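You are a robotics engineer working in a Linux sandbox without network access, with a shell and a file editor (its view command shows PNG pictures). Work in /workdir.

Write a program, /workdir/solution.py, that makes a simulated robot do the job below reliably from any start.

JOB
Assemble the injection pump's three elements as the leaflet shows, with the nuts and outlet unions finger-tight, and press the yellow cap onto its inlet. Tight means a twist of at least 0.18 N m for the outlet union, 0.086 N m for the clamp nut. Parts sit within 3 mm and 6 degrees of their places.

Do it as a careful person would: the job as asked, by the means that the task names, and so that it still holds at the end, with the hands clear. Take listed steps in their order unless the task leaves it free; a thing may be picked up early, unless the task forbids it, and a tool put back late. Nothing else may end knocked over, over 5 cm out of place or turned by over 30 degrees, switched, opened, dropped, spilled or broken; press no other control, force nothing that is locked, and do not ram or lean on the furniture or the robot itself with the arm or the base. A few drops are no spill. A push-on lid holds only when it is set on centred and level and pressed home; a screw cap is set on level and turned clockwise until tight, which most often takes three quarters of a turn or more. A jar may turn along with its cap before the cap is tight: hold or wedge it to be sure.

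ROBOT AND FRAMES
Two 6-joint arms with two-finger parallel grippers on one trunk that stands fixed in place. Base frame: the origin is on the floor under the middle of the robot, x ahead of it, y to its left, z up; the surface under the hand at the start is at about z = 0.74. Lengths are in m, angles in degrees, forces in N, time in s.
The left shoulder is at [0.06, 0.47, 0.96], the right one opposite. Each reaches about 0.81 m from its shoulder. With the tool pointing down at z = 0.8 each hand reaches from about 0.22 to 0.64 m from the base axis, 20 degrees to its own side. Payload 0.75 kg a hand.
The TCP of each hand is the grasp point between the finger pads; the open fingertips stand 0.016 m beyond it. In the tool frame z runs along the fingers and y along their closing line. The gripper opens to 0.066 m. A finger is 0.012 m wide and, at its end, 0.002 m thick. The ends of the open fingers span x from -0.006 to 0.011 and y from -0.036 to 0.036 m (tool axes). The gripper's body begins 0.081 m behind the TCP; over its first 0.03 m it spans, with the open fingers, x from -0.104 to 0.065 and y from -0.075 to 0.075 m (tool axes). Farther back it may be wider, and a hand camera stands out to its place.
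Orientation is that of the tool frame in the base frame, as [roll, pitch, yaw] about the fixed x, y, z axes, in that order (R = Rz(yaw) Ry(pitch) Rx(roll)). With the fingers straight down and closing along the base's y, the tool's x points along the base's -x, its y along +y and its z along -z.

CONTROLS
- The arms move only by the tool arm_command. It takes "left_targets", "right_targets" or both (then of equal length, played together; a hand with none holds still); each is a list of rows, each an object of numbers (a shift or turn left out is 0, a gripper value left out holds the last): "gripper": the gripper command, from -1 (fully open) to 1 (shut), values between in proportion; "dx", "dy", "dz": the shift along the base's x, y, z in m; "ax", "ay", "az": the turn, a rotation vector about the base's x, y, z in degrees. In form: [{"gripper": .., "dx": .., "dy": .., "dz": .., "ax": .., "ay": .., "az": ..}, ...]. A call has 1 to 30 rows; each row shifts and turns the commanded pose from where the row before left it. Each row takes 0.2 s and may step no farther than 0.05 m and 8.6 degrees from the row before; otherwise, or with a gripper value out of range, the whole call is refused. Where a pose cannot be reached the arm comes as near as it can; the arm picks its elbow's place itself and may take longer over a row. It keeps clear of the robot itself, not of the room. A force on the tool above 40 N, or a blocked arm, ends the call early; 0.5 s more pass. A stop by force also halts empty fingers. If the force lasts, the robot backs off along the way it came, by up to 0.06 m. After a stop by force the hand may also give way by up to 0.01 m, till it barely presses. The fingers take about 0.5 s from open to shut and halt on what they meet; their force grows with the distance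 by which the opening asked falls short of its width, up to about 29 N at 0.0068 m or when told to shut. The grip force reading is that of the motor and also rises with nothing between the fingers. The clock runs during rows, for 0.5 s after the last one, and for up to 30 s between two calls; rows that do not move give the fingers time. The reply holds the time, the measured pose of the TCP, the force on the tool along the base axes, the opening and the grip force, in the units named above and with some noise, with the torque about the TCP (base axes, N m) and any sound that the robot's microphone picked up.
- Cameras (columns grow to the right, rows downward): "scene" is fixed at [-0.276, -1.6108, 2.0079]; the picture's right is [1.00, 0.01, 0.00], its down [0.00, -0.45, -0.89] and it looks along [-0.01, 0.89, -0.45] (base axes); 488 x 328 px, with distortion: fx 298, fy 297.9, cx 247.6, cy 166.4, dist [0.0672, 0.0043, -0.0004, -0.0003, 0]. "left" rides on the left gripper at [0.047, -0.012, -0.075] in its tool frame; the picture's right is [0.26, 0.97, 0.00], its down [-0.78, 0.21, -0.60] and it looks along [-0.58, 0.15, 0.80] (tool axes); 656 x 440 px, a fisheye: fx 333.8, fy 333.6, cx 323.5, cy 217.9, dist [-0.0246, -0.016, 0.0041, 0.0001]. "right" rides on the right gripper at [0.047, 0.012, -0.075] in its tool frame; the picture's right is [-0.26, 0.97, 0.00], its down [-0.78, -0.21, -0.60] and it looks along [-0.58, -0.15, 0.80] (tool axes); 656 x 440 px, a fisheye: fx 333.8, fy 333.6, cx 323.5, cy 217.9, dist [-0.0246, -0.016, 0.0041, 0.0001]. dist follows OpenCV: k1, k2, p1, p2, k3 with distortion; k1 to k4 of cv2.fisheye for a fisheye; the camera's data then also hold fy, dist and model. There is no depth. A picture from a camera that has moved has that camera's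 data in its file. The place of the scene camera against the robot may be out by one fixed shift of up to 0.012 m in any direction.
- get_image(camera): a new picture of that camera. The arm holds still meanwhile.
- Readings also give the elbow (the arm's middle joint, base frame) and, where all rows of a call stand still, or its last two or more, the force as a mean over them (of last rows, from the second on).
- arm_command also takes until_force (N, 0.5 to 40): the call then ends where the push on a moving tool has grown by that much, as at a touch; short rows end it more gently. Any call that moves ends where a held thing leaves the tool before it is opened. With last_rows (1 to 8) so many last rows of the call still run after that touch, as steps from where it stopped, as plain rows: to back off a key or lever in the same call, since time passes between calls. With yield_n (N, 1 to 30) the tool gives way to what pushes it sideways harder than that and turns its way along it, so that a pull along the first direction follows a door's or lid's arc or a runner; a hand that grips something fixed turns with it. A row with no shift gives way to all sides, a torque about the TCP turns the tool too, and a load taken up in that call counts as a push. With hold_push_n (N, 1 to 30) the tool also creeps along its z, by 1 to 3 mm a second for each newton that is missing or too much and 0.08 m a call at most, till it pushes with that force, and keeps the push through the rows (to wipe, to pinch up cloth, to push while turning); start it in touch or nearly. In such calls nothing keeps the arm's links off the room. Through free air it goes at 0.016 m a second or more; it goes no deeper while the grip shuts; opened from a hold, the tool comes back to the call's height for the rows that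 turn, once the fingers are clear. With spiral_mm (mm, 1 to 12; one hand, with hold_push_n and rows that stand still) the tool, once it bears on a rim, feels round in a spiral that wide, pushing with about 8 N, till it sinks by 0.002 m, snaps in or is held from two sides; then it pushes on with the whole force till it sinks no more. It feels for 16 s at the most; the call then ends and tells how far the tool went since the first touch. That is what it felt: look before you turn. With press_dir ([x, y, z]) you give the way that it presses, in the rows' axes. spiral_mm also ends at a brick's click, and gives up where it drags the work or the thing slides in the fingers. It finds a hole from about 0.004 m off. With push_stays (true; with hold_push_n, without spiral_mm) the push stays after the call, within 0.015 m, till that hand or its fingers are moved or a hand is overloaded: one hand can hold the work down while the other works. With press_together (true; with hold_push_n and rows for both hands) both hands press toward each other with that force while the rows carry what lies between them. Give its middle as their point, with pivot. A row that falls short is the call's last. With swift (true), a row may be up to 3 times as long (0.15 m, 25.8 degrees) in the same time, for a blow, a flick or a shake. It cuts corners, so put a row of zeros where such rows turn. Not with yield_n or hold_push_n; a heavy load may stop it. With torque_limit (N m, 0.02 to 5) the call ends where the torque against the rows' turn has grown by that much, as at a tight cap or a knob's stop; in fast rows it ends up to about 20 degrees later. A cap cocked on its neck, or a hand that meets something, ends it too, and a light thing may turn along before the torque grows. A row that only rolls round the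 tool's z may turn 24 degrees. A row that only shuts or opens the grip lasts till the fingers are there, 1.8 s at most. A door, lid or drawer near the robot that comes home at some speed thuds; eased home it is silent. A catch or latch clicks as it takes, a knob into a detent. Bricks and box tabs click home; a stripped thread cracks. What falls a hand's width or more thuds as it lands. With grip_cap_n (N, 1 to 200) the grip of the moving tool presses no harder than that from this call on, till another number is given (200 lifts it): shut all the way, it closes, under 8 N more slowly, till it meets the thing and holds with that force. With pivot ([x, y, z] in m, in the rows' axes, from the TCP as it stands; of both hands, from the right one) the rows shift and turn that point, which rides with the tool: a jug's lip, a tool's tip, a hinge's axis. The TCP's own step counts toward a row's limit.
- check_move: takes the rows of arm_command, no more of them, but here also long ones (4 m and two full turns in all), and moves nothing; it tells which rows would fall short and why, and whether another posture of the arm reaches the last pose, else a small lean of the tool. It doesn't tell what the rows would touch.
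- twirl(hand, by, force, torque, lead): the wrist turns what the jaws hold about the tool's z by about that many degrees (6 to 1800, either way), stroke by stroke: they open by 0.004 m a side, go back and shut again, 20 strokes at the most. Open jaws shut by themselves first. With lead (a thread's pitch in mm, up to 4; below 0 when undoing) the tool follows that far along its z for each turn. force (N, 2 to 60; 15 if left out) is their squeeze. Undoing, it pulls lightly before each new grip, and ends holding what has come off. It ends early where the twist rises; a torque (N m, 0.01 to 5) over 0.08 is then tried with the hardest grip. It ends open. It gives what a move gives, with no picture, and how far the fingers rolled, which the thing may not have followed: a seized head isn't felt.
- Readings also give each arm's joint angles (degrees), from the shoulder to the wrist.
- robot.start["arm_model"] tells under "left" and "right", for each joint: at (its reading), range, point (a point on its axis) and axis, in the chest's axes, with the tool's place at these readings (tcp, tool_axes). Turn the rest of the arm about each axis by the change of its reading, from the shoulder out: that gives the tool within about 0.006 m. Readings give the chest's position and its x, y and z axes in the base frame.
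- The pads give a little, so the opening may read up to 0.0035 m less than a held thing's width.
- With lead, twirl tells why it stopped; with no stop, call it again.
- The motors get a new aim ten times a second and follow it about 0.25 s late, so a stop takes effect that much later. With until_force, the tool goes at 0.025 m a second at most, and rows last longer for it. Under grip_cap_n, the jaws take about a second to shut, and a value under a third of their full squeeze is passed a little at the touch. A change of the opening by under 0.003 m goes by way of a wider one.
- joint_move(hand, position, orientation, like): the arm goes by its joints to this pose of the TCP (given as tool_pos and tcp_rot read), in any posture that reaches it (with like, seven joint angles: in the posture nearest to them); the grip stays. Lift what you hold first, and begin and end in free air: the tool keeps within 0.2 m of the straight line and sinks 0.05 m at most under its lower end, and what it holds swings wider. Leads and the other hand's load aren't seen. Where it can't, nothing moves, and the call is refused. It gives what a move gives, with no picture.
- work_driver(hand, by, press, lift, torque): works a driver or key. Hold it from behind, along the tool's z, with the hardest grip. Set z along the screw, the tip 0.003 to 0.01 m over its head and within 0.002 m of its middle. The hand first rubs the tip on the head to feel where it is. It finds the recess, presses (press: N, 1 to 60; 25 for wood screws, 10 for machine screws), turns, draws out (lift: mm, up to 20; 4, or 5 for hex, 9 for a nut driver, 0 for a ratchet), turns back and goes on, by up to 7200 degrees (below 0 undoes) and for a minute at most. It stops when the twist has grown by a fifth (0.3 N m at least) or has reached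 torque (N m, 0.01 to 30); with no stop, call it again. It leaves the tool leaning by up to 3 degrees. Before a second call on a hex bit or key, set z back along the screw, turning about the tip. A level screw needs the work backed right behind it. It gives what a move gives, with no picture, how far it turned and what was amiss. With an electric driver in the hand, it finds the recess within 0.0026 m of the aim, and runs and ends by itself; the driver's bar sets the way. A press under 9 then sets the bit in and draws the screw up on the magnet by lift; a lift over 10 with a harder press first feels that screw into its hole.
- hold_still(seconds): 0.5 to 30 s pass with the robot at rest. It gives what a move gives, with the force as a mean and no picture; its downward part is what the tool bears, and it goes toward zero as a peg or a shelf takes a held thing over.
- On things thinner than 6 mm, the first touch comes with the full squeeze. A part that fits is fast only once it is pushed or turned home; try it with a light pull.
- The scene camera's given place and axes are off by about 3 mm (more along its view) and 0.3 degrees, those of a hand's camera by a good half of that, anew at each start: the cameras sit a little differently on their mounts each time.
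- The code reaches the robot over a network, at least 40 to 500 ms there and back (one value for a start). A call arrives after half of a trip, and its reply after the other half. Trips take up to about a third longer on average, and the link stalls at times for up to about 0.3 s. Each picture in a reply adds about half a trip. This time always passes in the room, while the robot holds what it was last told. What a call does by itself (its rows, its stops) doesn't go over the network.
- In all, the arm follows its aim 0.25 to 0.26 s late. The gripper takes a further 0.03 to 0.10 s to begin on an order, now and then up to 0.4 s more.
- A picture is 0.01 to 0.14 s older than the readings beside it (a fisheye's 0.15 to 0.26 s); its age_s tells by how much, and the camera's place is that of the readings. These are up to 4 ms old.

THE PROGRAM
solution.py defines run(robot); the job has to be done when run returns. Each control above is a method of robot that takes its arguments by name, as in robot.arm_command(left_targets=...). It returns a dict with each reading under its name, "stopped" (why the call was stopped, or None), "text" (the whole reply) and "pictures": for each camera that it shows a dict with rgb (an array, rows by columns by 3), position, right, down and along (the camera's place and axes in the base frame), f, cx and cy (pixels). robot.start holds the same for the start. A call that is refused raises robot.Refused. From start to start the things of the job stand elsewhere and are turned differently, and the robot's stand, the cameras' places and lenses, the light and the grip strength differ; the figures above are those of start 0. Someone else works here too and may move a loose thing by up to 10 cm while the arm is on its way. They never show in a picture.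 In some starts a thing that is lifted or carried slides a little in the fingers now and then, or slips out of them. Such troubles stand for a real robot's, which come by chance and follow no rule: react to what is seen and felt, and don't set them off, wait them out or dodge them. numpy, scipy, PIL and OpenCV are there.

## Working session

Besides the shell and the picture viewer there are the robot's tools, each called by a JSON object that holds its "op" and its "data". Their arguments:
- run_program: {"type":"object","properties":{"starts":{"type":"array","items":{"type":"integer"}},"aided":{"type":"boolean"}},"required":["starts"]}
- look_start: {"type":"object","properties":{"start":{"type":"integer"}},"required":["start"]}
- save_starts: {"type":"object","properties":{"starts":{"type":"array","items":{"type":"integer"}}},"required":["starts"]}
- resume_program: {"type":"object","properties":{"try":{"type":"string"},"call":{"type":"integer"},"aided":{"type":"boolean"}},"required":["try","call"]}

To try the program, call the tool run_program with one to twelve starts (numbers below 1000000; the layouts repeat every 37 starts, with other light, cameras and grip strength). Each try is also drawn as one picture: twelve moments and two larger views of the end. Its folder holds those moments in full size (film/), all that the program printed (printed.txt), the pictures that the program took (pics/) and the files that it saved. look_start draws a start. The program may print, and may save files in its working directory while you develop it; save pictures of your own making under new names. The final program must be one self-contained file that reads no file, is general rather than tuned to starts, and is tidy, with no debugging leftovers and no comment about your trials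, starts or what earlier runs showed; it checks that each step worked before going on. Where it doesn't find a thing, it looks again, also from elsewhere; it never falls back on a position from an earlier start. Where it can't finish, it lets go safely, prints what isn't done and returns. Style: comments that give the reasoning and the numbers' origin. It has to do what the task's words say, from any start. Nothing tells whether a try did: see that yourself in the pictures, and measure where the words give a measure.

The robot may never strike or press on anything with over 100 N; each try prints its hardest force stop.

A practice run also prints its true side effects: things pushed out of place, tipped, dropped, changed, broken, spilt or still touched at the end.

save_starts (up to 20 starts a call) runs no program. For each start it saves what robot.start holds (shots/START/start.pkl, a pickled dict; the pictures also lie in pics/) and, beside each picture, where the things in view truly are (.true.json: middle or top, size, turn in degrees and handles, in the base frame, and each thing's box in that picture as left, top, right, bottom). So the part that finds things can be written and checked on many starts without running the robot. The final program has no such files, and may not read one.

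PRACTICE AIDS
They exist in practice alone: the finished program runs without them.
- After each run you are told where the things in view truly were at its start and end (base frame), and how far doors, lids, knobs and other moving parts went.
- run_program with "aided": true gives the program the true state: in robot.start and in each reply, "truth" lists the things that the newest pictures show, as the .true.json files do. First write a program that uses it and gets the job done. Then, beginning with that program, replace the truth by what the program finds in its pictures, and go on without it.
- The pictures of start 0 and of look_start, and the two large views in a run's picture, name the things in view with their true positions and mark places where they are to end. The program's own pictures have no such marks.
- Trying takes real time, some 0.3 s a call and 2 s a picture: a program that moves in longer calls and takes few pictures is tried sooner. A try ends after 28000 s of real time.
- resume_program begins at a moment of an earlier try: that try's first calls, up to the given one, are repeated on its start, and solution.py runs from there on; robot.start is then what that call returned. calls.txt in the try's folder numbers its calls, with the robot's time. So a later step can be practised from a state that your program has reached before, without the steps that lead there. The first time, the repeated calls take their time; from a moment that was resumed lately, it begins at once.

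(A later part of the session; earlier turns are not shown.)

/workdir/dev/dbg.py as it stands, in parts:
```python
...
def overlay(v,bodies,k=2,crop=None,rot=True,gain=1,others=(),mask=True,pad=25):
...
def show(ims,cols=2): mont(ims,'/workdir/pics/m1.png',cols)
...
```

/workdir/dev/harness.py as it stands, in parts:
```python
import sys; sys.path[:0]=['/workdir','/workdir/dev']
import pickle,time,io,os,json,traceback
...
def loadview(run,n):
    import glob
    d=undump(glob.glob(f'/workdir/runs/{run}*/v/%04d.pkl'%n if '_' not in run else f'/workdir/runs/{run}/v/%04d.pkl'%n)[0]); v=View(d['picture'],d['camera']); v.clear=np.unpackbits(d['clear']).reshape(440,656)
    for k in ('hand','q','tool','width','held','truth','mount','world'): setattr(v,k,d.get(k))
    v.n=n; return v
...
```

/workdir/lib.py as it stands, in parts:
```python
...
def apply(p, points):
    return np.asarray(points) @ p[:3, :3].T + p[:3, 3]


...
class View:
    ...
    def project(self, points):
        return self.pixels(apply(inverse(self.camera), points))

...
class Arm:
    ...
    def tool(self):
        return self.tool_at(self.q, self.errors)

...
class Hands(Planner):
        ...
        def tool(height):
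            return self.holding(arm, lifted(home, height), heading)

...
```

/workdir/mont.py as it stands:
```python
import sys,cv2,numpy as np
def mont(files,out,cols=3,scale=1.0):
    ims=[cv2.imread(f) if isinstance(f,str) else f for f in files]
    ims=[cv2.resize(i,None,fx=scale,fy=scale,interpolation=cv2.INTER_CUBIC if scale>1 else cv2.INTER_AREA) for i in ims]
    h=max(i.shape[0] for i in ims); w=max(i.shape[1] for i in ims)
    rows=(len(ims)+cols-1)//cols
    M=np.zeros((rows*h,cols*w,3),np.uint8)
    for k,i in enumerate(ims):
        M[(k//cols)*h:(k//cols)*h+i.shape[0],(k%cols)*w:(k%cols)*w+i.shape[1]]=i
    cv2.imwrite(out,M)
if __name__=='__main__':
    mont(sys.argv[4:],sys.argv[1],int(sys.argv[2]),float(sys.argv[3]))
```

```bash
cd /workdir; cat runs/038_start2/notes.txt | cut -c1-170 | grep -v "hone" | awk 'NR<=400' | grep -v "~ [1-9]" | head -330
```

```text
73 missing []
73 == ck survey call 73 t 114.90 wall 214
73 ----- barrel at y = -50 mm
73 plan 9.88
74 fetch left barrel 9.88 45.00 0.00
77 inspect [-0.2 0.7 0.1 0.1 0.0 0.1] 0.73 229 T[1.9 -1.5 0.3] y-90 t0 z-117
80 closed 29.10 [-1.2 0.4 -0.1 0.1 0.2 -0.3]
83 in hand [0.5 -0.1 0.0 -0.5 -0.9 0.9] 0.71 328 T[1.7 -1.3 -0.1] y-90 t1 z-80
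87 in hand [0.0 0.0 -0.1 0.1 0.1 0.2] 0.66 334 T[-1.1 -0.3 -0.4] y-90 t0 z4
87 pump [0.5 0.7 0.5 -0.1 0.1 0.0] 0.82 428
91   at 26.00 [1.2 -0.4 27.0 0.1 -0.2]
92   at 15.00 [0.8 -0.3 14.6 -0.1 -0.1]
93   at 4.00 [2.7 -2.0 11.2 -0.4 -1.1]
95   rubbed [1.1 -1.3 6.1 -0.3 -0.6]
96   at -2.00 [2.6 -1.8 5.9 -0.3 -1.2]
98   rubbed [2.3 -1.7 5.1 -0.3 -0.9]
100   rubbed [1.6 -1.0 0.4 -0.2 -0.7]
105 pump [0.0 0.6 0.3 0.0 0.1 0.0] 0.82 598
105 locate [0.4 0.1 1.0 0.1 -0.3 1.0] 0.72 229 T[-0.3 -0.6 -0.3] y-89 t0 z-35
105 == ck p00 call 105 t 198.50 wall 348
105 ----- barrel at y = 0 mm
105 plan 10.90
105 fetch left barrel 10.90 35.00 0.00
108 inspect [-0.4 0.5 0.4 0.0 0.0 0.4] 0.78 224 T[1.4 -1.3 0.1] y-90 t0 z-117
112 closed 29.50 [0.1 -0.3 1.2 0.4 -0.2 0.0]
115 in hand [0.6 -0.1 -0.2 -0.5 -1.2 0.1] 0.70 295 T[1.0 -1.8 -0.2] y-90 t1 z-81
119 in hand [0.0 0.1 0.1 0.0 -0.2 0.1] 0.67 294 T[0.3 -0.8 0.3] y-90 t0 z7
119 pump [0.0 0.6 0.2 -0.1 0.2 0.1] 0.69 868
124   at 26.00 [0.7 -0.3 25.8 0.2 0.0]
125   at 15.00 [0.7 -0.1 18.5 0.1 -0.1]
126   at 4.00 [0.4 -0.1 4.4 0.0 0.0]
127   at -2.00 [0.6 -0.2 1.1 -0.1 -0.2]
132 pump [0.4 0.3 0.4 -0.1 0.0 0.0] 0.71 904
132 locate [0.2 -0.1 1.0 0.1 -0.1 0.6] 0.71 222 T[-0.6 -0.1 -0.4] y-89 t0 z-35
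132 == ck p01 call 132 t 247.40 wall 432
132 ----- barrel at y = 50 mm
132 plan 11.07
132 fetch left barrel 11.07 30.00 0.00
135 inspect [0.1 0.2 0.0 0.0 0.0 0.6] 0.72 227 T[1.1 -1.0 0.6] y-90 t0 z-117
139 closed 28.70 [-0.1 0.1 0.8 0.5 -0.2 0.2]
142 in hand [0.6 0.1 0.3 -0.2 -0.9 -0.4] 0.68 294 T[1.3 -1.2 0.4] y-90 t1 z-81
146 in hand [-0.1 0.0 0.1 0.0 0.0 0.1] 0.66 295 T[0.0 -0.5 -0.7] y-90 t0 z7
146 pump [-0.1 0.6 0.9 -0.1 0.2 0.2] 0.72 936
151   at 26.00 [0.1 0.3 26.5 0.1 0.3]
152   at 15.00 [0.2 0.6 16.4 0.1 0.2]
153   at 4.00 [0.0 0.2 3.9 0.1 0.1]
154   at -2.00 [0.2 -0.2 0.2 0.0 0.0]
159 pump [-0.2 0.5 0.3 0.0 0.1 0.0] 0.73 775
159 locate [0.2 0.1 0.7 0.0 -0.1 0.1] 0.72 224 T[0.0 -0.6 0.0] y-90 t0 z-35
159 == ck p02 call 159 t 294.60 wall 505
159 ----- clamp plate
159 plan 4.32
160 fetch right clamp plate 4.32 0.00 0.00
163 inspect [0.0 0.2 1.5 -0.3 -0.2 -0.2] 0.55 757 T[-1.1 0.6 -1.5] y-90 t0 z-107
166 closed 43.60 [-1.0 -0.6 0.1 -0.3 0.1 0.1]
169 in hand [-0.8 -0.8 0.6 -0.3 -0.3 -0.7] 0.64 783 T[-0.2 1.7 -2.0] y-90 t1 z-75
174 pump [0.1 -0.3 0.8 0.0 0.0 0.0] 0.62 786
174 watched [-0.1 -0.4 -3.0 -0.1 0.2 0.1] 0.66 T[-0.6 0.6 -1.2] y-90 t1 z29
179   at 13.00 [0.4 -0.6 11.5 -0.3 0.2]
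180   at 3.00 [0.8 -0.1 3.2 0.0 -0.1]
186 pump [0.1 0.1 0.4 0.0 0.0 0.0] 0.68 756
186 locate [0.3 0.6 0.8 0.0 -0.4 -0.2] 0.87 391 T[-0.4 0.4 -1.2] y-90 t0 z7
186 == ck p03 call 186 t 350.40 wall 584
186 ----- clamp nut at y = -90 mm
186 plan 8.06
187 fetch right clamp nut 8.06 35.00 38.97
190 inspect [-0.1 -0.1 0.7 0.0 0.0 -2.9] 0.80 138 T[-0.5 0.7 -0.4] y-115 t0 z-123
194 closed 13.00 [0.3 0.2 1.0 0.2 -0.4 0.2]
197 in hand [0.3 -0.1 0.3 0.4 -0.9 -0.9] 0.66 176 T[-0.5 0.1 -1.5] y-114 t0 z-85
201 in hand [0.2 0.2 -0.2 -0.1 -0.1 -0.6] 0.70 176 T-
201 pump [-0.6 -1.3 2.2 -0.2 0.0 -0.1] 0.73 914
205   at 6.70 [0.8 0.8 10.8 0.3 0.1]
280 ~ 0.99 [13.6] [35.0] -1.64 T-
282 ~ 0.78 [13.9] [38.0] -1.18 T-
284 ~ 0.58 [13.9] [39.0] -1.12 T-
288 ~ 0.37 [14.9 13.7 13.7] [3.0 -11.0 40.0] -2.10 T-
292 ~ 0.16 [14.4 12.5 12.7] [17.0 20.0 12.0] -3.98 T-
297 pump [-1.4 -0.6 1.8 0.0 0.0 -0.1] 0.71 793
297 locate [0.1 0.5 0.1 0.1 -1.1 15.4] 0.71 124 T[1.5 0.1 -2.3] y138 t0 z13
299 pump [-1.1 -0.6 2.1 0.0 -0.1 -0.1] 0.71 791
299 locate [0.1 0.6 0.2 0.5 -1.6 12.9] 0.72 127 T[1.3 0.1 -2.7] y138 t0 z13
299 == ck p04 call 299 t 617.50 wall 1036
299 ----- clamp nut at y = 90 mm
299 plan -inf
299 fetch right clamp nut 11.21 15.00 56.85
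302 inspect [0.1 0.1 0.4 0.0 0.0 0.8] 0.75 145 T[-0.9 1.4 0.2] y-101 t0 z-123
306 closed 13.40 [-0.4 0.4 0.7 0.1 -0.2 -0.1]
309 in hand [-0.1 0.0 1.6 0.2 -0.4 -0.1] 0.68 148 T[0.6 0.5 -1.9] y-101 t0 z-85
312 in hand [0.0 0.1 -0.2 -0.1 0.1 0.3] 0.68 148 T[-0.6 0.1 -0.4] y-64 t1 z-94
314 down [1.5 1.2 0.6 0.0 0.0 57.2]
317 plan 10.84
318 fetch left clamp nut 10.84 20.00 -34.29
321 inspect [0.0 -1.8 0.5 0.0 0.0 0.6] 0.67 143 T[-0.6 2.0 0.2] y-64 t0 z-123
326 closed 13.10 [-0.5 -0.1 0.6 -0.1 0.4 -0.3]
329 in hand [0.4 -0.4 -0.8 0.5 0.3 0.4] 0.57 157 T[-1.1 2.9 0.5] y-63 t0 z-83
333 in hand [0.7 -0.2 -0.5 -1.0 -2.2 0.0] 0.67 160 T[-2.1 0.5 1.0] y-35 t1 z39
333 pump [-0.2 0.4 0.9 0.0 0.0 0.1] 0.75 901
338   at 6.70 [1.1 -0.6 8.1 0.1 0.0]
413 ~ 0.99 [14.7] [3.0] 0.29 T[0.3 -0.4 -1.3] y-80 t0 z13
415 ~ 0.78 [14.8] [7.0] 0.51 T[0.3 -0.4 -1.3] y-81 t0 z13
417 ~ 0.58 [14.8] [3.0] 0.35 T[0.3 -0.4 -1.3] y-81 t0 z13
421 ~ 0.37 [13.1 14.9 14.8] [26.0 23.0 0.0] 0.22 T[0.3 -0.4 -1.3] y-82 t0 z13
425 ~ 0.16 [13.0 14.8 14.9] [30.0 26.0 0.0] 0.0313 T[0.3 -0.4 -1.3] y-82 t0 z13
430 pump [0.0 0.5 0.1 0.0 0.0 -0.1] 0.73 536
430 locate [-0.4 0.3 1.7 -1.9 0.0 38.9] 0.73 130 T[0.4 -0.9 -2.2] y-82 t0 z13
439 ~ 0.85 [14.7] [4.0] 0.0108 T[0.3 -0.4 -1.3] y-82 t0 z13
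441 ~ 0.64 [14.7] [9.0] 0.0121 T[0.3 -0.4 -1.3] y-82 t0 z13
443 ~ 0.43 [14.7] [6.0] 0.31 T[0.3 -0.4 -1.3] y-83 t0 z13
447 ~ 0.22 [13.1 14.6 14.7] [23.0 28.0 6.0] 0.74 T[0.3 -0.4 -1.3] y-83 t0 z13
451 ~ 0.0143 [13.0 14.6 14.6] [22.0 27.0 8.0] -0.67 T[0.3 -0.4 -1.3] y-83 t0 z13
456 pump [-0.1 0.9 0.2 0.0 0.0 0.0] 0.72 537
456 locate [-0.4 0.2 1.6 -2.3 0.6 36.1] 0.72 129 T[0.5 -1.2 -2.2] y-83 t0 z13
463 ~ 0.99 [14.7] [7.0] 0.60 T[0.3 -0.4 -1.3] y-83 t0 z13
465 ~ 0.78 [14.6] [7.0] 0.50 T[0.3 -0.4 -1.3] y-84 t0 z13
467 ~ 0.57 [14.7] [8.0] 0.64 T[0.3 -0.4 -1.3] y-84 t0 z13
471 ~ 0.36 [13.0 14.7 14.7] [15.0 26.0 8.0] 0.52 T[0.3 -0.4 -1.3] y-84 t0 z13
475 ~ 0.15 [13.1 14.7 14.5] [15.0 29.0 12.0] -0.50 T[0.3 -0.4 -1.3] y-84 t0 z13
480 pump [0.0 0.7 -0.1 0.0 0.0 -0.1] 0.73 547
480 locate [-0.2 -0.2 0.8 -1.3 0.2 32.2] 0.71 140 T[0.0 -0.7 -1.1] y-84 t0 z13
482 pump [-0.2 0.5 0.2 0.0 0.0 -0.1] 0.73 553
482 locate [-0.3 0.2 1.5 -1.6 -0.2 36.3] 0.71 139 T[0.5 -0.8 -2.1] y-84 t0 z13
482 == ck p05 call 482 t 1034.40 wall 1677
482 ----- valve seat at y = -50 mm
482 plan 9.58
482 fetch left valve seat 9.58 45.00 -43.73
485 inspect [0.0 -0.4 0.2 0.0 0.0 0.0] 0.80 152 T[1.0 -0.3 -0.6] y-121 t0 z-123
489 closed 13.40 [-0.8 0.4 0.3 0.4 0.3 -0.1]
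492 in hand [0.1 0.2 -0.2 0.3 -0.2 0.1] 0.60 196 T[0.8 -0.5 -1.1] y-121 t0 z-83
496 in hand [-0.4 0.3 0.0 -0.2 0.1 0.0] 0.69 198 T[-1.0 -0.1 -1.0] y-115 t0 z33
496 pump [0.7 0.5 1.3 0.1 -0.1 0.2] 0.66 535
498   at 3.00 [-0.7 0.2 3.8 0.3 0.1]
499   at 3.00 [0.0 -0.6 4.1 -0.1 0.1]
504 pump [0.1 0.4 1.6 0.0 0.0 0.1] 0.67 566
504 locate [0.2 0.4 0.5 -0.2 -0.2 0.0] 0.86 74 T[0.6 -0.8 -1.9] y-114 t0 z11
504 == ck p06 call 504 t 1076.00 wall 1732
504 ----- valve seat at y = 0 mm
504 plan 10.36
504 fetch left valve seat 10.36 35.00 -40.65
507 inspect [-0.5 0.1 0.3 0.0 0.0 0.0] 0.66 150 T[0.9 -0.4 -0.3] y-97 t0 z-123
512 closed 13.50 [-0.2 0.6 0.4 0.6 -0.4 -0.2]
515 in hand [-0.2 0.9 -0.1 0.8 0.3 0.2] 0.66 191 T[0.2 0.3 -0.8] y-97 t0 z-83
520 in hand [-0.1 0.1 0.0 -0.4 -0.8 0.1] 0.76 192 T[-0.8 -0.4 -1.2] y-72 t1 z31
520 pump [0.2 0.5 1.5 0.0 0.1 0.2] 0.64 904
522   at 3.00 [0.2 -0.5 5.0 -0.1 -0.3]
523   at 3.00 [0.2 -0.4 4.2 -0.2 -0.1]
528 pump [-0.2 0.5 1.6 0.1 0.1 0.1] 0.64 742
528 locate [0.1 0.2 0.1 0.1 -0.2 0.0] 0.86 81 T[0.0 -0.7 -1.5] y-70 t0 z11
528 == ck p07 call 528 t 1120.60 wall 1788
528 ----- valve seat at y = 50 mm
528 plan 9.52
528 fetch left valve seat 9.52 35.00 -37.25
531 inspect [0.3 0.4 0.2 0.0 0.0 0.0] 0.79 148 T[0.7 -0.9 -0.7] y-67 t0 z-123
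534 closed 13.40 [0.2 0.3 1.6 0.2 -0.2 -0.2]
537 in hand [0.6 0.0 -0.3 0.6 -0.4 0.0] 0.67 194 T[-0.1 -0.9 -0.6] y-64 t1 z-83
541 in hand [-0.5 0.3 0.3 -0.3 0.0 0.0] 0.79 194 T[-0.8 -0.2 -1.0] y-63 t0 z34
541 pump [-0.1 0.6 1.1 0.1 0.1 0.1] 0.69 948
544   at 3.00 [0.7 -0.3 4.2 -0.1 0.0]
545   at 3.00 [0.9 -0.7 3.0 -0.1 -0.4]
550 pump [-0.3 0.6 1.6 0.1 0.1 0.1] 0.69 821
550 locate [0.1 0.0 0.6 -0.1 -0.5 0.0] 0.84 82 T[0.3 -0.6 -2.1] y-63 t0 z11
550 == ck p08 call 550 t 1157.80 wall 1835
550 ----- delivery valve at y = -50 mm
550 plan 6.75
550 fetch left delivery valve 6.75 40.00 -43.73
553 inspect [-0.2 -0.2 0.1 0.0 0.0 0.0] 0.71 62 T[0.8 0.5 -0.2] y-90 t0 z-117
558 closed 10.40 [0.1 0.6 0.6 0.6 0.0 0.2]
561 in hand [0.1 0.5 0.2 0.1 -0.7 0.0] 0.61 81 T[0.4 0.6 0.0] y-91 t0 z-77
565 in hand [-0.1 0.2 -0.3 -0.1 -0.1 0.0] 0.60 81 T[-0.8 0.1 0.0] y-69 t0 z43
565 pump [0.6 0.9 1.2 -0.1 0.0 0.1] 0.64 694
570   at 4.00 [0.8 -1.5 9.6 -0.4 -0.3]
572   rubbed [0.2 -1.7 4.0 -0.3 0.1]
573   at 0.00 [1.6 -1.0 4.6 -0.1 -0.4]
575   rubbed [-0.3 -0.3 0.4 -0.3 -0.2]
580 pump [0.5 0.5 1.5 0.1 0.0 0.0] 0.67 679
580 locate [0.2 0.2 -0.2 0.4 -0.6 0.0] 0.69 62 T[0.4 -0.6 -1.6] y-69 t0 z19
580 == ck p09 call 580 t 1213.40 wall 1928
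580 ----- delivery valve at y = 0 mm
580 plan 7.85
580 fetch left delivery valve 7.85 35.00 -40.65
583 inspect [0.3 0.0 0.2 0.0 0.0 0.0] 0.75 62 T[0.6 0.4 0.0] y-90 t0 z-117
587 closed 11.00 [-0.4 -0.2 1.2 -0.2 0.3 -0.4]
590 in hand [-0.1 0.1 0.3 0.1 0.0 0.0] 0.68 81 T[0.8 -0.5 -0.2] y-90 t0 z-78
594 in hand [0.0 0.2 0.0 0.4 -0.1 0.0] 0.63 81 T[-0.5 -0.4 -0.6] y-146 t0 z42
594 pump [0.3 0.8 1.3 0.0 0.1 0.1] 0.67 977
596   at 4.00 [0.0 0.5 4.4 0.1 0.0]
597   at 0.00 [-0.1 0.1 0.2 -0.1 0.0]
602 pump [-0.9 1.3 0.5 0.2 0.1 -0.1] 0.66 786
602 locate [0.2 0.4 -0.3 -0.1 -1.1 0.0] 0.74 60 T[1.0 -1.6 -0.6] y-146 t0 z19
602 == ck p10 call 602 t 1255.30 wall 1979
602 ----- delivery valve at y = 50 mm
602 plan 9.15
602 fetch left delivery valve 9.15 25.00 -37.25
605 inspect [-0.6 -0.2 -0.1 0.0 0.0 0.0] 0.78 59 T[1.9 0.0 -0.6] y-90 t0 z-117
609 closed 10.10 [-0.6 0.2 0.7 -0.3 0.1 0.1]
612 in hand [0.2 0.2 -0.1 0.4 -0.6 0.0] 0.66 71 T[1.6 -0.2 -0.5] y-90 t0 z-78
616 in hand [0.1 0.0 0.0 -0.3 -0.2 0.0] 0.61 71 T[-0.4 -0.1 -0.4] y-150 t1 z40
616 pump [0.1 0.6 1.4 0.1 0.0 0.1] 0.70 1114
618   at 4.00 [0.0 0.0 3.7 -0.2 0.1]
619   at 0.00 [0.2 0.6 -0.3 0.1 -0.1]
624 pump [-0.2 0.6 1.5 0.1 0.0 0.1] 0.70 967
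624 locate [0.1 0.3 -0.6 -0.2 -0.4 0.0] 0.75 60 T[0.2 -0.9 -0.3] y-150 t0 z19
624 == ck p11 call 624 t 1294.90 wall 2039
624 ----- delivery spring at y = 50 mm
624 plan 5.94
625 fetch right delivery spring 5.94 55.00 47.29
629 inspect [1.8 0.8 0.1 0.0 0.0 0.0] 0.76 77 T[-2.0 -0.4 -0.1] y-89 t0 z-117
634 closed 10.30 [0.8 -1.1 0.6 -0.2 -0.5 -0.4]
637 in hand [0.1 0.0 -0.2 0.2 -0.4 0.0] 0.33 79 T[-0.7 -0.1 0.4] y-90 t1 z-75
637   slid [2.1 1.6 0.9 -1.0 0.2 0.0] 0.62 75
642 in hand [0.1 -0.4 0.0 -0.2 -0.5 -0.4] 0.70 76 T[-2.8 -2.5 -0.6] y-86 t1 z54
642 pump [0.1 0.5 1.5 0.0 0.0 0.1] 0.56 484
644   at -2.00 [1.9 0.7 4.8 0.7 -0.6]
646   rubbed [1.2 1.1 0.8 0.3 -0.4]
651 pump [0.4 0.1 1.3 0.0 0.0 0.1] 0.62 543
651 locate [-0.2 0.4 -0.3 -1.3 1.2 0.0] 0.71 72 T[-1.3 -0.7 -0.5] y-87 t0 z40
651 == ck p12 call 651 t 1353.60 wall 2137
651 ----- delivery spring at y = 0 mm
651 plan 9.80
651 fetch right delivery spring 9.80 50.00 54.58
654 inspect [1.7 0.1 -0.1 0.0 0.0 0.0] 0.75 77 T[-2.4 0.7 0.0] y-97 t0 z-117
659 closed 10.40 [-0.2 -0.8 0.6 0.5 0.4 0.1]
662 in hand [0.7 -0.1 0.6 -0.2 1.3 0.0] 0.79 75 T[-1.8 0.4 -0.3] y-98 t1 z-77
667 in hand [0.3 0.3 -0.2 -0.3 0.1 -0.1] 0.77 75 T[-1.1 -1.4 -0.8] y-40 t2 z56
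667 pump [0.8 0.7 1.3 0.2 0.0 -0.2] 0.40 603
672   at -2.00 [1.6 0.9 6.9 0.1 -0.8]
674   rubbed [1.2 0.5 1.4 0.1 -0.6]
679 pump [0.0 -0.5 1.1 -0.3 -0.1 0.2] 0.61 557
679 locate [0.1 0.4 0.1 -0.5 0.6 0.0] 0.77 77 T[-1.1 -1.2 -0.7] y-40 t0 z40
679 == ck p13 call 679 t 1407.60 wall 2233
679 ----- delivery spring at y = -50 mm
679 plan 10.15
679 fetch right delivery spring 10.15 40.00 41.58
682 inspect [1.7 -0.1 0.0 0.0 0.0 0.0] 0.72 76 T[-1.9 0.5 0.2] y-94 t0 z-117
686 closed 10.60 [-0.7 -0.9 0.3 0.2 0.5 -0.1]
689 in hand [0.1 -0.3 0.3 -0.7 0.3 -0.1] 0.68 74 T[-1.9 0.9 -0.6] y-94 t1 z-78
693 in hand [0.1 0.0 -0.3 -0.7 0.5 -0.1] 0.71 76 T[-1.3 -1.6 -0.1] y-41 t0 z55
693 pump [0.8 0.5 2.0 0.0 -0.1 0.1] 0.56 858
696   at -2.00 [1.9 1.5 -1.5 0.1 -0.4]
701 pump [-0.5 -0.6 1.5 -0.3 -0.1 0.1] 0.67 708
701 locate [-0.2 0.7 0.3 -0.5 1.0 -0.1] 0.76 79 T[0.5 0.6 -1.6] y-40 t0 z40
701 == ck p14 call 701 t 1450.00 wall 2300
701 ----- outlet union at y = 0 mm
701 plan 6.24
702 fetch left outlet union 6.24 35.00 -40.65
705 inspect [1.6 -1.1 -1.2 0.0 -0.1 -0.8] 0.61 258 T[-1.7 1.1 -1.0] y-74 t0 z-123
708 closed 25.20 [0.2 -0.2 1.5 0.1 -0.2 -0.3]
711 in hand [0.2 -0.2 0.3 -1.0 -0.5 -0.3] 0.54 315 T[-0.8 0.5 -1.6] y-74 t1 z-83
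711   slid [0.2 -0.2 0.2 -1.0 -0.5 -0.3] 0.55 315
715 in hand [0.0 0.0 0.0 -0.1 -0.1 0.3] 0.56 312 T[0.1 -0.4 -1.1] y-41 t1 z66
715 pump [0.5 0.9 2.8 0.1 0.0 0.0] 0.68 603
720   at 31.00 [0.8 0.1 33.9 -0.3 -0.1]
721   at 20.00 [0.0 0.8 18.0 0.2 0.0]
722   at 9.00 [2.8 -0.7 13.8 -0.7 -0.3]
724   rubbed [0.1 -0.7 6.0 -0.1 0.0]
725   at 4.00 [-0.3 -0.5 4.2 0.0 -0.1]
768 ~ 0.75 [25.0] [8.0] -0.65 T[-0.5 -0.8 -1.8] y109 t0 z18
770 ~ 0.50 [25.1] [13.0] -0.94 T[-0.5 -0.8 -2.8] y49 t0 z17
774 ~ 0.25 [25.0 25.3 25.2] [4.0 6.0 14.0] -1.11 T[-0.5 -0.8 -2.8] y-11 t0 z17
778 ~ 0.00 [25.1 25.1 26.4] [4.0 28.0 80.0] -1.76 T[-0.5 -0.8 -2.8] y-63 t0 z17
782 ~ 0.00 [21.4 21.3 21.6] [18.0 30.0 17.0] 5.12 T[-0.5 -0.8 -2.8] y-63 t0 z17
787 pump [0.8 0.3 0.4 0.0 0.1 0.0] 0.69 505
787 locate [-0.3 0.5 0.6 0.3 -0.1 -3.8] 0.65 219 T[-0.5 -0.5 -1.0] y-63 t0 z17
792 ~ 0.37 [21.3 21.1 21.3] [20.0 27.0 21.0] 5.31 T[-0.5 -0.8 -2.8] y-64 t0 z17
797 pump [0.5 0.3 0.2 0.0 0.0 0.0] 0.69 529
797 locate [0.0 0.3 0.5 0.1 -0.5 55.9] 0.65 218 T[-0.3 -0.4 -0.6] y-64 t0 z17
802 ~ 0.22 [21.4 21.3 21.5] [17.0 30.0 19.0] 5.08 T[-0.5 -0.8 -2.8] y-64 t0 z17
807 pump [0.5 0.6 0.1 0.1 0.1 0.0] 0.69 542
807 locate [-0.2 0.5 0.5 0.5 -0.2 -4.3] 0.65 218 T[-0.3 -0.8 -0.6] y-64 t0 z17
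812 ~ 0.22 [21.0 20.7 21.4] [15.0 29.0 21.0] 5.29 T[-0.5 -0.8 -2.8] y-64 t0 z17
817 pump [0.4 0.3 0.2 0.0 0.0 0.0] 0.69 539
817 locate [0.1 0.4 0.6 0.3 -0.4 -4.3] 0.66 218 T[-0.4 -0.5 -0.8] y-64 t0 z17
818 TROUBLE lib.Trouble: the outlet union does not come tight ['mount', 'attempt', 'screw']
818 == ck trouble818 call 818 t 1723.60 wall 3246
897 plan -2.59
897 fetch right outlet union 12.23 15.00 56.85
900 inspect [-0.4 0.2 0.6 0.0 0.0 -1.1] 0.69 229 T[-0.7 -0.2 -1.2] y-71 t0 z-123
906 closed 25.10 [-1.9 -1.4 -0.9 0.1 0.3 0.0]
909 in hand [0.7 0.4 0.6 1.6 -1.6 -0.6] 0.52 272 T[-0.8 0.0 -2.1] y-70 t0 z-83
909   slid [-0.8 -1.0 0.6 0.1 -0.1 0.2] 0.57 286
912 in hand [0.1 -0.2 0.3 0.1 -0.3 -0.3] 0.58 269 T[-0.2 -0.7 -0.7] y-63 t3 z-96
914 down [0.4 -0.1 1.2 0.0 0.0 55.9]
917 plan 6.05
918 fetch left outlet union 6.05 35.00 -40.65
921 inspect [-1.6 -3.4 1.0 0.0 0.0 1.1] 0.74 244 T[-1.1 2.0 -0.8] y-63 t0 z-123
926 closed 24.80 [0.5 0.2 1.1 -0.4 0.6 0.1]
929 in hand [0.1 0.1 0.0 0.0 -0.6 0.1] 0.56 313 T[-0.1 1.5 -0.7] y-63 t1 z-83
933 in hand [-0.2 0.0 -0.1 0.0 0.1 -0.3] 0.58 317 T[0.0 -0.4 -0.7] y-101 t1 z64
933 pump [0.7 0.7 0.9 0.1 0.0 0.0] 0.56 596
936   at 31.00 [1.0 -0.9 45.8 -1.1 -0.8]
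938   rubbed [2.3 -2.1 45.0 -1.4 -0.9]
940   rubbed [2.5 -2.4 45.1 -1.3 -1.1]
942   rubbed [2.3 -1.9 45.0 -1.4 -0.9]
945 in hand [-1.5 1.0 0.7 1.7 2.5 -0.4] 0.53 326 T[0.0 0.0 -1.4] y-101 t4 z64
945   slid [-1.5 1.0 0.7 1.7 2.6 -0.4] 0.53 328
945 pump [0.7 0.5 0.9 0.1 0.0 0.0] 0.53 582
949   at 31.00 [1.6 -1.5 45.7 -1.0 -0.7]
951   rubbed [1.8 -2.0 45.5 -1.2 -0.9]
953   rubbed [2.1 -2.1 45.4 -1.2 -1.0]
955   rubbed [2.1 -2.1 45.5 -1.2 -1.1]
958 in hand [0.1 -0.6 -0.9 1.6 2.9 0.0] 0.47 345 T[-1.9 1.2 0.6] y-101 t4 z62
958   slid [-3.3 2.4 -0.1 4.6 6.4 0.2] 0.50 340
958 pump [0.8 0.7 0.7 0.0 0.0 0.1] 0.48 461
963   at 31.00 [1.4 -2.3 44.9 -0.8 -0.9]
```

```bash
cd /workdir; for s in "1 1178 1203" "3 503 528" "4 1372 1398" "7 524 550" "3 1720 1740" "11 668 695"; do set -- $s; echo "=== start $1"; awk -v a=$2 -v b=$3 '$1>=a && $1<=b' runs/038_start$1/notes.txt | grep -v "hone\|== ck" | cut -c1-150; done
```

```text
=== start 1
1180 pump [-0.8 0.2 0.7 0.0 0.0 0.1] 0.67 812
1180 locate [0.2 0.1 0.1 0.0 -0.2 0.0] 0.80 88 T[0.7 -0.2 -0.6] y-75 t0 z11
1180 ----- delivery valve at y = -50 mm
1180 plan 6.77
1180 fetch left delivery valve 6.77 40.00 -44.39
1183 inspect [0.7 1.0 0.3 0.0 0.0 0.0] 0.74 62 T[-2.1 -0.9 0.0] y-90 t0 z-117
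1186 closed 10.70 [-0.1 0.1 1.4 -0.2 0.1 0.3]
1189 in hand [0.4 0.2 0.2 0.3 -0.3 0.0] 0.44 83 T[-2.3 -0.3 1.9] y-90 t0 z-78
1189   slid [5.5 1.5 1.5 2.0 -8.2 -0.8] 0.64 77
1189 TROUBLE lib.Trouble: a pose is out of reach ['mount', 'attempt', 'insert', 'travel', 'path_for']
1194 in hand [-0.4 0.4 -0.2 0.4 0.7 0.2] 0.63 77 T[-2.9 1.8 3.0] y-154 t8 z-95
1196 down [-0.2 -0.2 -0.1 0.0 0.0 -64.0]
1199 plan 10.40
1200 fetch right delivery valve 10.40 35.00 41.39
1203 inspect [-0.7 1.5 -0.1 0.0 0.0 0.0] 0.27 61 T[-4.3 1.9 1.3] y-153 t0 z-123
1203 TROUBLE lib.Trouble: the delivery valve is no longer where it was ['mount', 'attempt', 'bring', 'fetch', 'inspect']
=== start 3
504 pump [0.8 -0.4 0.8 -0.1 0.0 -0.1] 0.62 1121
504 locate [0.3 0.2 0.7 0.2 -0.1 0.0] 0.83 89 T[-1.1 0.2 -1.2] y-85 t0 z11
504 ----- delivery valve at y = -50 mm
504 plan 6.84
504 fetch left delivery valve 6.84 40.00 -44.40
507 inspect [-0.9 0.7 -0.1 0.0 0.0 0.0] 0.67 62 T[2.4 0.4 0.5] y-90 t0 z-117
511 closed 10.60 [-0.5 0.0 1.1 0.1 -0.2 -0.2]
514 in hand [0.8 -0.2 1.0 1.2 -1.1 -0.1] 0.55 82 T[3.1 0.2 0.8] y-90 t3 z-79
514   slid [4.3 -3.6 0.5 -4.1 -6.9 1.0] 0.65 76
514 TROUBLE lib.Trouble: a pose is out of reach ['mount', 'attempt', 'insert', 'travel', 'path_for']
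519 in hand [0.3 0.1 -0.1 0.4 -0.7 -0.1] 0.63 76 T[-2.0 2.2 0.0] y-92 t6 z-94
521 down [1.2 -1.9 0.6 0.0 0.0 -1.0]
524 plan 10.43
525 fetch right delivery valve 10.43 35.00 42.07
528 inspect [0.3 -1.2 0.0 0.0 0.0 0.0] 0.18 61 T[3.9 -2.9 -7.1] y-126 t79 z-128
528 TROUBLE lib.Trouble: the delivery valve is no longer where it was ['mount', 'attempt', 'bring', 'fetch', 'inspect']
=== start 4
1373 pump [-0.3 0.5 0.9 0.0 -0.1 0.0] 0.60 975
1373 locate [-0.4 0.0 -0.1 -0.2 -0.2 0.0] 0.76 83 T[-0.2 -0.6 -0.6] y-149 t0 z11
1373 ----- delivery valve at y = -50 mm
1373 plan 6.84
1373 fetch left delivery valve 6.84 40.00 -44.28
1376 inspect [-0.1 0.3 0.2 0.0 0.0 0.0] 0.71 62 T[1.1 -0.2 -0.4] y-90 t0 z-117
1381 closed 10.50 [-0.4 0.0 0.7 0.6 0.0 -0.1]
1384 in hand [-0.1 0.7 0.1 1.5 0.4 0.0] 0.46 82 T[1.5 1.0 -0.5] y-90 t1 z-79
1384   slid [0.1 0.1 1.1 -7.2 -3.8 0.2] 0.56 73
1384 TROUBLE lib.Trouble: a pose is out of reach ['mount', 'attempt', 'insert', 'travel', 'path_for']
1389 in hand [0.2 0.0 -0.3 0.9 -0.3 0.3] 0.33 78 T[0.1 1.3 -1.2] y-79 t8 z-95
1389   slid [0.3 0.0 -2.7 7.4 4.7 -0.2] 0.36 86
1391 down [0.7 -1.1 0.3 0.0 0.0 12.1]
1394 plan 10.37
1395 fetch right delivery valve 10.37 35.00 41.52
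1398 inspect [2.7 -3.7 -0.4 0.0 0.0 0.0] 0.09 60 T[3.2 -1.2 -8.0] y-119 t79 z-128
1398 TROUBLE lib.Trouble: the delivery valve is no longer where it was ['mount', 'attempt', 'bring', 'fetch', 'inspect']
=== start 7
527 pump [0.6 0.0 1.1 0.1 0.0 -0.2] 0.60 704
527 locate [0.3 0.2 -0.5 0.1 0.0 0.0] 0.71 61 T[0.3 -0.1 -0.9] y-143 t0 z19
527 ----- delivery valve at y = 0 mm
527 plan 7.96
527 fetch left delivery valve 7.96 30.00 -41.06
530 inspect [0.5 0.4 0.2 0.0 0.0 0.0] 0.77 60 T[-0.9 -0.8 -0.8] y-90 t0 z-117
534 closed 10.30 [-0.9 -0.4 0.3 0.1 -0.2 0.4]
537 in hand [0.1 0.1 -0.7 0.1 -0.2 0.0] 0.39 77 T[0.1 0.2 0.9] y-90 t0 z-77
537   slid [4.8 3.5 0.8 5.1 -6.7 0.0] 0.63 73
537 TROUBLE lib.Trouble: a pose is out of reach ['mount', 'attempt', 'insert', 'travel', 'path_for']
542 in hand [-0.1 0.0 0.2 -0.5 0.0 0.1] 0.59 74 T[-3.1 1.8 1.4] y-173 t8 z-92
544 down [-0.3 -0.3 -0.8 0.0 0.0 -83.5]
547 plan 10.43
547 fetch left delivery valve 10.43 35.00 -41.06
550 inspect [0.6 -0.1 0.0 0.0 0.0 0.0] 0.18 62 T[5.0 -7.8 -7.3] y-146 t79 z-128
550 TROUBLE lib.Trouble: the delivery valve is no longer where it was ['mount', 'attempt', 'bring', 'fetch', 'inspect']
=== start 3
1724 pump [0.0 -0.2 0.5 0.0 0.1 0.1] 0.51 909
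1724 locate [1.4 0.0 0.5 0.1 -0.6 23.9] 0.63 240 T[-1.1 0.3 -0.9] y-96 t0 z17
1726 pump [-0.1 -0.2 0.4 0.0 0.1 0.1] 0.52 911
1726 locate [1.3 0.1 0.4 0.1 -0.5 24.0] 0.64 240 T[-1.1 0.3 -0.8] y-96 t0 z17
1726 ----- dust cap
1726 plan 11.77
1727 fetch left dust cap 11.77 15.00 -39.73
1730 inspect [-1.3 1.4 0.2 0.0 0.0 0.0] 0.42 83 T[-0.9 0.5 4.5] y-149 t29 z-124
1733 closed 18.90 [0.0 1.0 1.4 0.3 0.0 -0.4]
1736 in hand [-0.1 0.2 -0.5 -1.0 -0.6 0.0] 0.16 77 T[0.3 0.5 6.2] y-152 t29 z-82
1736   slid [4.4 -5.7 3.4 -17.1 -11.9 -1.3] 0.43 73
1736 TROUBLE lib.Trouble: a pose is out of reach ['mount', 'attempt', 'insert', 'travel', 'path_for']
=== start 11
671 pump [0.1 -0.1 1.2 -0.2 -0.1 0.1] 0.51 746
671 locate [0.6 0.0 0.2 -0.8 0.9 0.0] 0.72 79 T[0.3 -0.1 -0.8] y-71 t0 z40
671 ----- delivery spring at y = -50 mm
671 plan 10.02
671 fetch right delivery spring 10.02 40.00 41.98
674 inspect [-0.1 0.0 -0.2 0.0 0.0 0.0] 0.64 77 T[-0.3 0.0 1.3] y-97 t0 z-117
679 closed 10.30 [-0.4 0.5 0.8 -0.5 -0.2 -0.4]
682 in hand [0.1 0.0 0.3 -0.1 -0.1 0.0] 0.35 78 T[-0.6 0.7 0.6] y-99 t0 z-78
682   slid [4.7 7.6 -0.3 17.1 -10.2 0.7] 0.63 71
682 TROUBLE lib.Trouble: a pose is out of reach ['mount', 'attempt', 'insert', 'travel', 'path_for']
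687 in hand [0.3 0.3 -0.3 1.0 -0.8 -0.1] 0.57 71 T[-1.5 -4.2 3.4] y-97 t20 z-93
689 down [-0.2 1.6 -0.3 0.0 0.0 1.6]
692 plan 10.74
692 fetch right delivery spring 10.74 35.00 41.98
695 inspect [-0.6 0.9 0.0 0.0 0.0 0.0] 0.14 76 T[-3.7 -11.5 1.7] y-94 t0 z-123
695 TROUBLE lib.Trouble: the delivery spring is no longer where it was ['mount', 'attempt', 'bring', 'fetch', 'inspect']
```

```bash
cd /workdir; for s in "3 163 186" "11 205 229" "5 96 130" "10 74 90" "5 1605 1622" "9 596 626"; do set -- $s; echo "=== start $1"; awk -v a=$2 -v b=$3 '$1>=a && $1<=b' runs/038_start$1/notes.txt | grep -v "hone\|== ck" | cut -c1-150; done
```

```text
=== start 3
163 pump [-0.1 0.0 0.5 0.0 0.1 0.0] 0.60 739
163 locate [0.0 0.3 -0.2 0.1 0.2 -0.5] 0.51 181 T[0.0 -0.3 0.7] y-90 t0 z-35
163 ----- clamp plate
163 plan 5.39
164 fetch right clamp plate 5.39 0.00 0.00
167 inspect [-0.7 0.5 0.4 0.1 -0.1 -0.1] 0.61 754 T[0.2 0.2 1.2] y-90 t0 z-107
173 closed 44.10 [-0.6 -0.8 -0.5 -0.1 0.1 0.1]
176 in hand [1.0 -0.6 -1.4 -1.1 0.1 -1.7] 0.07 773 T[0.3 0.0 -5.1] y-93 t20 z-113
176   slid [0.8 -4.3 -7.1 -17.7 0.1 -2.0] 0.40 641
181 pump [0.3 0.1 0.0 -0.1 0.1 0.0] 0.64 994
181 watched [1.0 0.9 -3.8 -0.5 0.9 0.3] 0.28 T[2.8 -1.8 -4.0] y-99 t14 z4
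181 TROUBLE lib.Trouble: the plate was not seen above the pump ['mount', 'attempt', 'insert', 'gauge']
185 !! arm_command None stopped in row 5 (right hand): the held thing left the tool; the commanded pose is now the measured one []
185 TROUBLE lib.Trouble: stopped in row 5 (right hand): the held thing left the tool; the commanded pose is now the measured one ['mount', 'clear_hand
=== start 11
208 pump [-0.3 0.3 0.0 0.0 0.1 0.0] 0.58 791
208 watched [0.2 -1.2 -3.0 -0.4 0.0 0.0] 0.73 T[0.7 -0.2 -0.3] y-90 t1 z29
213   at 13.00 [1.4 0.6 16.4 0.2 -0.2]
214   at 3.00 [1.7 1.1 15.9 1.3 0.2]
216   rubbed [1.0 1.0 9.8 0.8 -0.5]
218   rubbed [0.8 0.9 9.8 0.5 -0.7]
220   rubbed [0.8 1.4 10.3 0.7 -0.4]
224 pump [-0.3 0.2 0.1 0.0 0.1 0.0] 0.57 753
224 watched [0.8 0.3 2.7 0.1 -1.3 0.1] 0.29 T[0.0 -1.3 -6.9] y-91 t20 z2
224 TROUBLE lib.Trouble: the plate was not seen above the pump ['mount', 'attempt', 'insert', 'gauge']
228 !! arm_command None stopped in row 17 (right hand): the held thing left the tool; the commanded pose is now the measured one []
228 TROUBLE lib.Trouble: stopped in row 17 (right hand): the held thing left the tool; the commanded pose is now the measured one ['mount', 'clear_han
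=== start 5
98 pump [-0.1 0.4 0.3 0.0 0.0 0.0] 0.78 673
98 locate [0.1 0.3 0.2 0.6 0.4 0.0] 0.59 186 T[-0.1 -0.4 0.5] y-90 t0 z-35
98 ----- barrel at y = 0 mm
98 plan 10.90
98 fetch left barrel 10.90 35.00 0.00
101 inspect [-0.6 0.2 0.2 0.0 0.0 0.3] 0.66 215 T[0.3 -0.6 -0.6] y-90 t0 z-117
104 closed 29.20 [-0.8 0.9 0.3 0.2 -0.2 -0.3]
105 !! arm_command None stopped in row 14 (left hand): the held thing left the tool; the commanded pose is now the measured one []
105 TROUBLE lib.Trouble: stopped in row 14 (left hand): the held thing left the tool; the commanded pose is now the measured one ['mount', 'attempt', 
121 found barrel [653.5 300.6 745.7]
121 plan 10.98
121 fetch left barrel 10.98 35.00 0.00
124 inspect [-0.4 -0.2 0.3 0.0 0.0 0.0] 0.65 221 T[0.5 -0.8 -0.6] y-83 t0 z-117
128 closed 28.80 [-0.5 0.9 0.8 0.2 -0.2 -0.1]
=== start 10
74 fetch left barrel 9.88 45.00 0.00
77 inspect [-0.7 1.0 -0.1 0.1 0.0 -0.5] 0.75 229 T[1.1 -0.8 -1.3] y-90 t0 z-117
80 closed 28.40 [-1.3 0.2 0.4 0.2 0.5 0.0]
83 in hand [1.6 -0.6 0.0 -0.3 -1.3 1.1] 0.66 324 T[1.2 -1.1 -1.8] y-90 t1 z-82
84 !! arm_command None stopped in row 14 (left hand): the held thing left the tool; the commanded pose is now the measured one []
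84 TROUBLE lib.Trouble: stopped in row 14 (left hand): the held thing left the tool; the commanded pose is now the measured one ['mount', 'attempt', '
=== start 5
1605 plan 6.04
1606 fetch left outlet union 6.04 35.00 -41.31
1609 inspect [0.8 0.6 -0.8 0.0 0.0 1.0] 0.65 238 T[-0.6 0.3 0.2] y-62 t0 z-123
1615 closed 25.30 [-0.5 0.3 0.5 0.1 0.8 0.0]
1618 in hand [0.7 0.2 0.3 0.1 -0.6 -0.4] 0.55 326 T[-0.2 0.2 -0.6] y-62 t1 z-85
1619 !! arm_command None stopped in row 12 (left hand): the held thing left the tool; the commanded pose is now the measured one []
1619 TROUBLE lib.Trouble: stopped in row 12 (left hand): the held thing left the tool; the commanded pose is now the measured one ['mount', 'attempt',
=== start 9
597 inspect [1.2 0.7 -0.3 0.0 0.0 0.0] 0.65 79 T[0.5 -0.8 1.1] y-97 t0 z-117
602 closed 10.70 [0.3 -0.3 2.7 -0.1 -0.2 -0.1]
605 in hand [0.2 0.1 -0.5 1.2 -1.1 0.0] 0.26 93 T[1.5 0.8 3.1] y-104 t3 z-76
605   slid [-4.8 -7.2 5.1 -15.0 9.9 -0.2] 0.41 107
607 !! arm_command None None ['right hand out of reach, approached as far as the arm can']
609 in hand [0.0 0.1 0.5 0.4 -0.1 0.1] 0.51 105 T[6.5 7.1 -3.3] y-112 t16 z60
609   slid [1.8 1.9 0.6 0.2 -0.1 0.3] 0.54 104
609 pump [0.1 -0.2 1.3 0.0 0.0 0.0] 0.38 179
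610 !! arm_command None None ['right hand out of reach, approached as far as the arm can']
612 !! arm_command None None ['right hand out of reach, approached as far as the arm can']
616   at -2.00 [2.1 -1.5 -1.7 -1.8 -1.9]
618 !! arm_command thud None []
621 pump [-0.7 1.2 1.6 0.0 0.0 0.0] 0.53 771
621 locate [0.0 0.0 6.5 -0.6 0.0 0.0] 0.29 58 T--
624 pump [1.0 -0.1 1.4 -0.1 0.0 0.2] 0.59 494
624 locate [0.0 -0.5 -2.3 1.8 0.8 0.2] 0.41 59 T--
624 TROUBLE lib.Trouble: the delivery spring is not in its place ['mount', 'attempt', 'confirm']
```

```bash
cd /workdir; cat > dev/t40.py <<'E'
import sys; sys.path[:0]=['/workdir','/workdir/dev']
from harness import *
from dbg import *
ims=[]
for run,n in [(1,1189),(3,514),(4,1384),(7,537),(11,682),(9,605),(2,637),(2,561),(2,662)]:
    v=loadview('038_start%d'%run,n); P=v.tool@v.held.pose
    c=v.project(apply(P,[[0,0,v.held.kind.height/2]]))[0].astype(int); crop=(c[0]-55,c[1]-55,c[0]+55,c[1]+55)
    a=overlay(v,[],3,crop,mask=False,gain=1.2); b=overlay(v,[(v.held.kind.shape,P)],3,crop,gain=1.2); cv2.putText(a,'%d %d'%(run,n),(5,18),0,0.6,(0,255,255),2); ims+=[a,b]
show(ims,6)
E
python3 dev/t40.py
```

```text
(no output)
```

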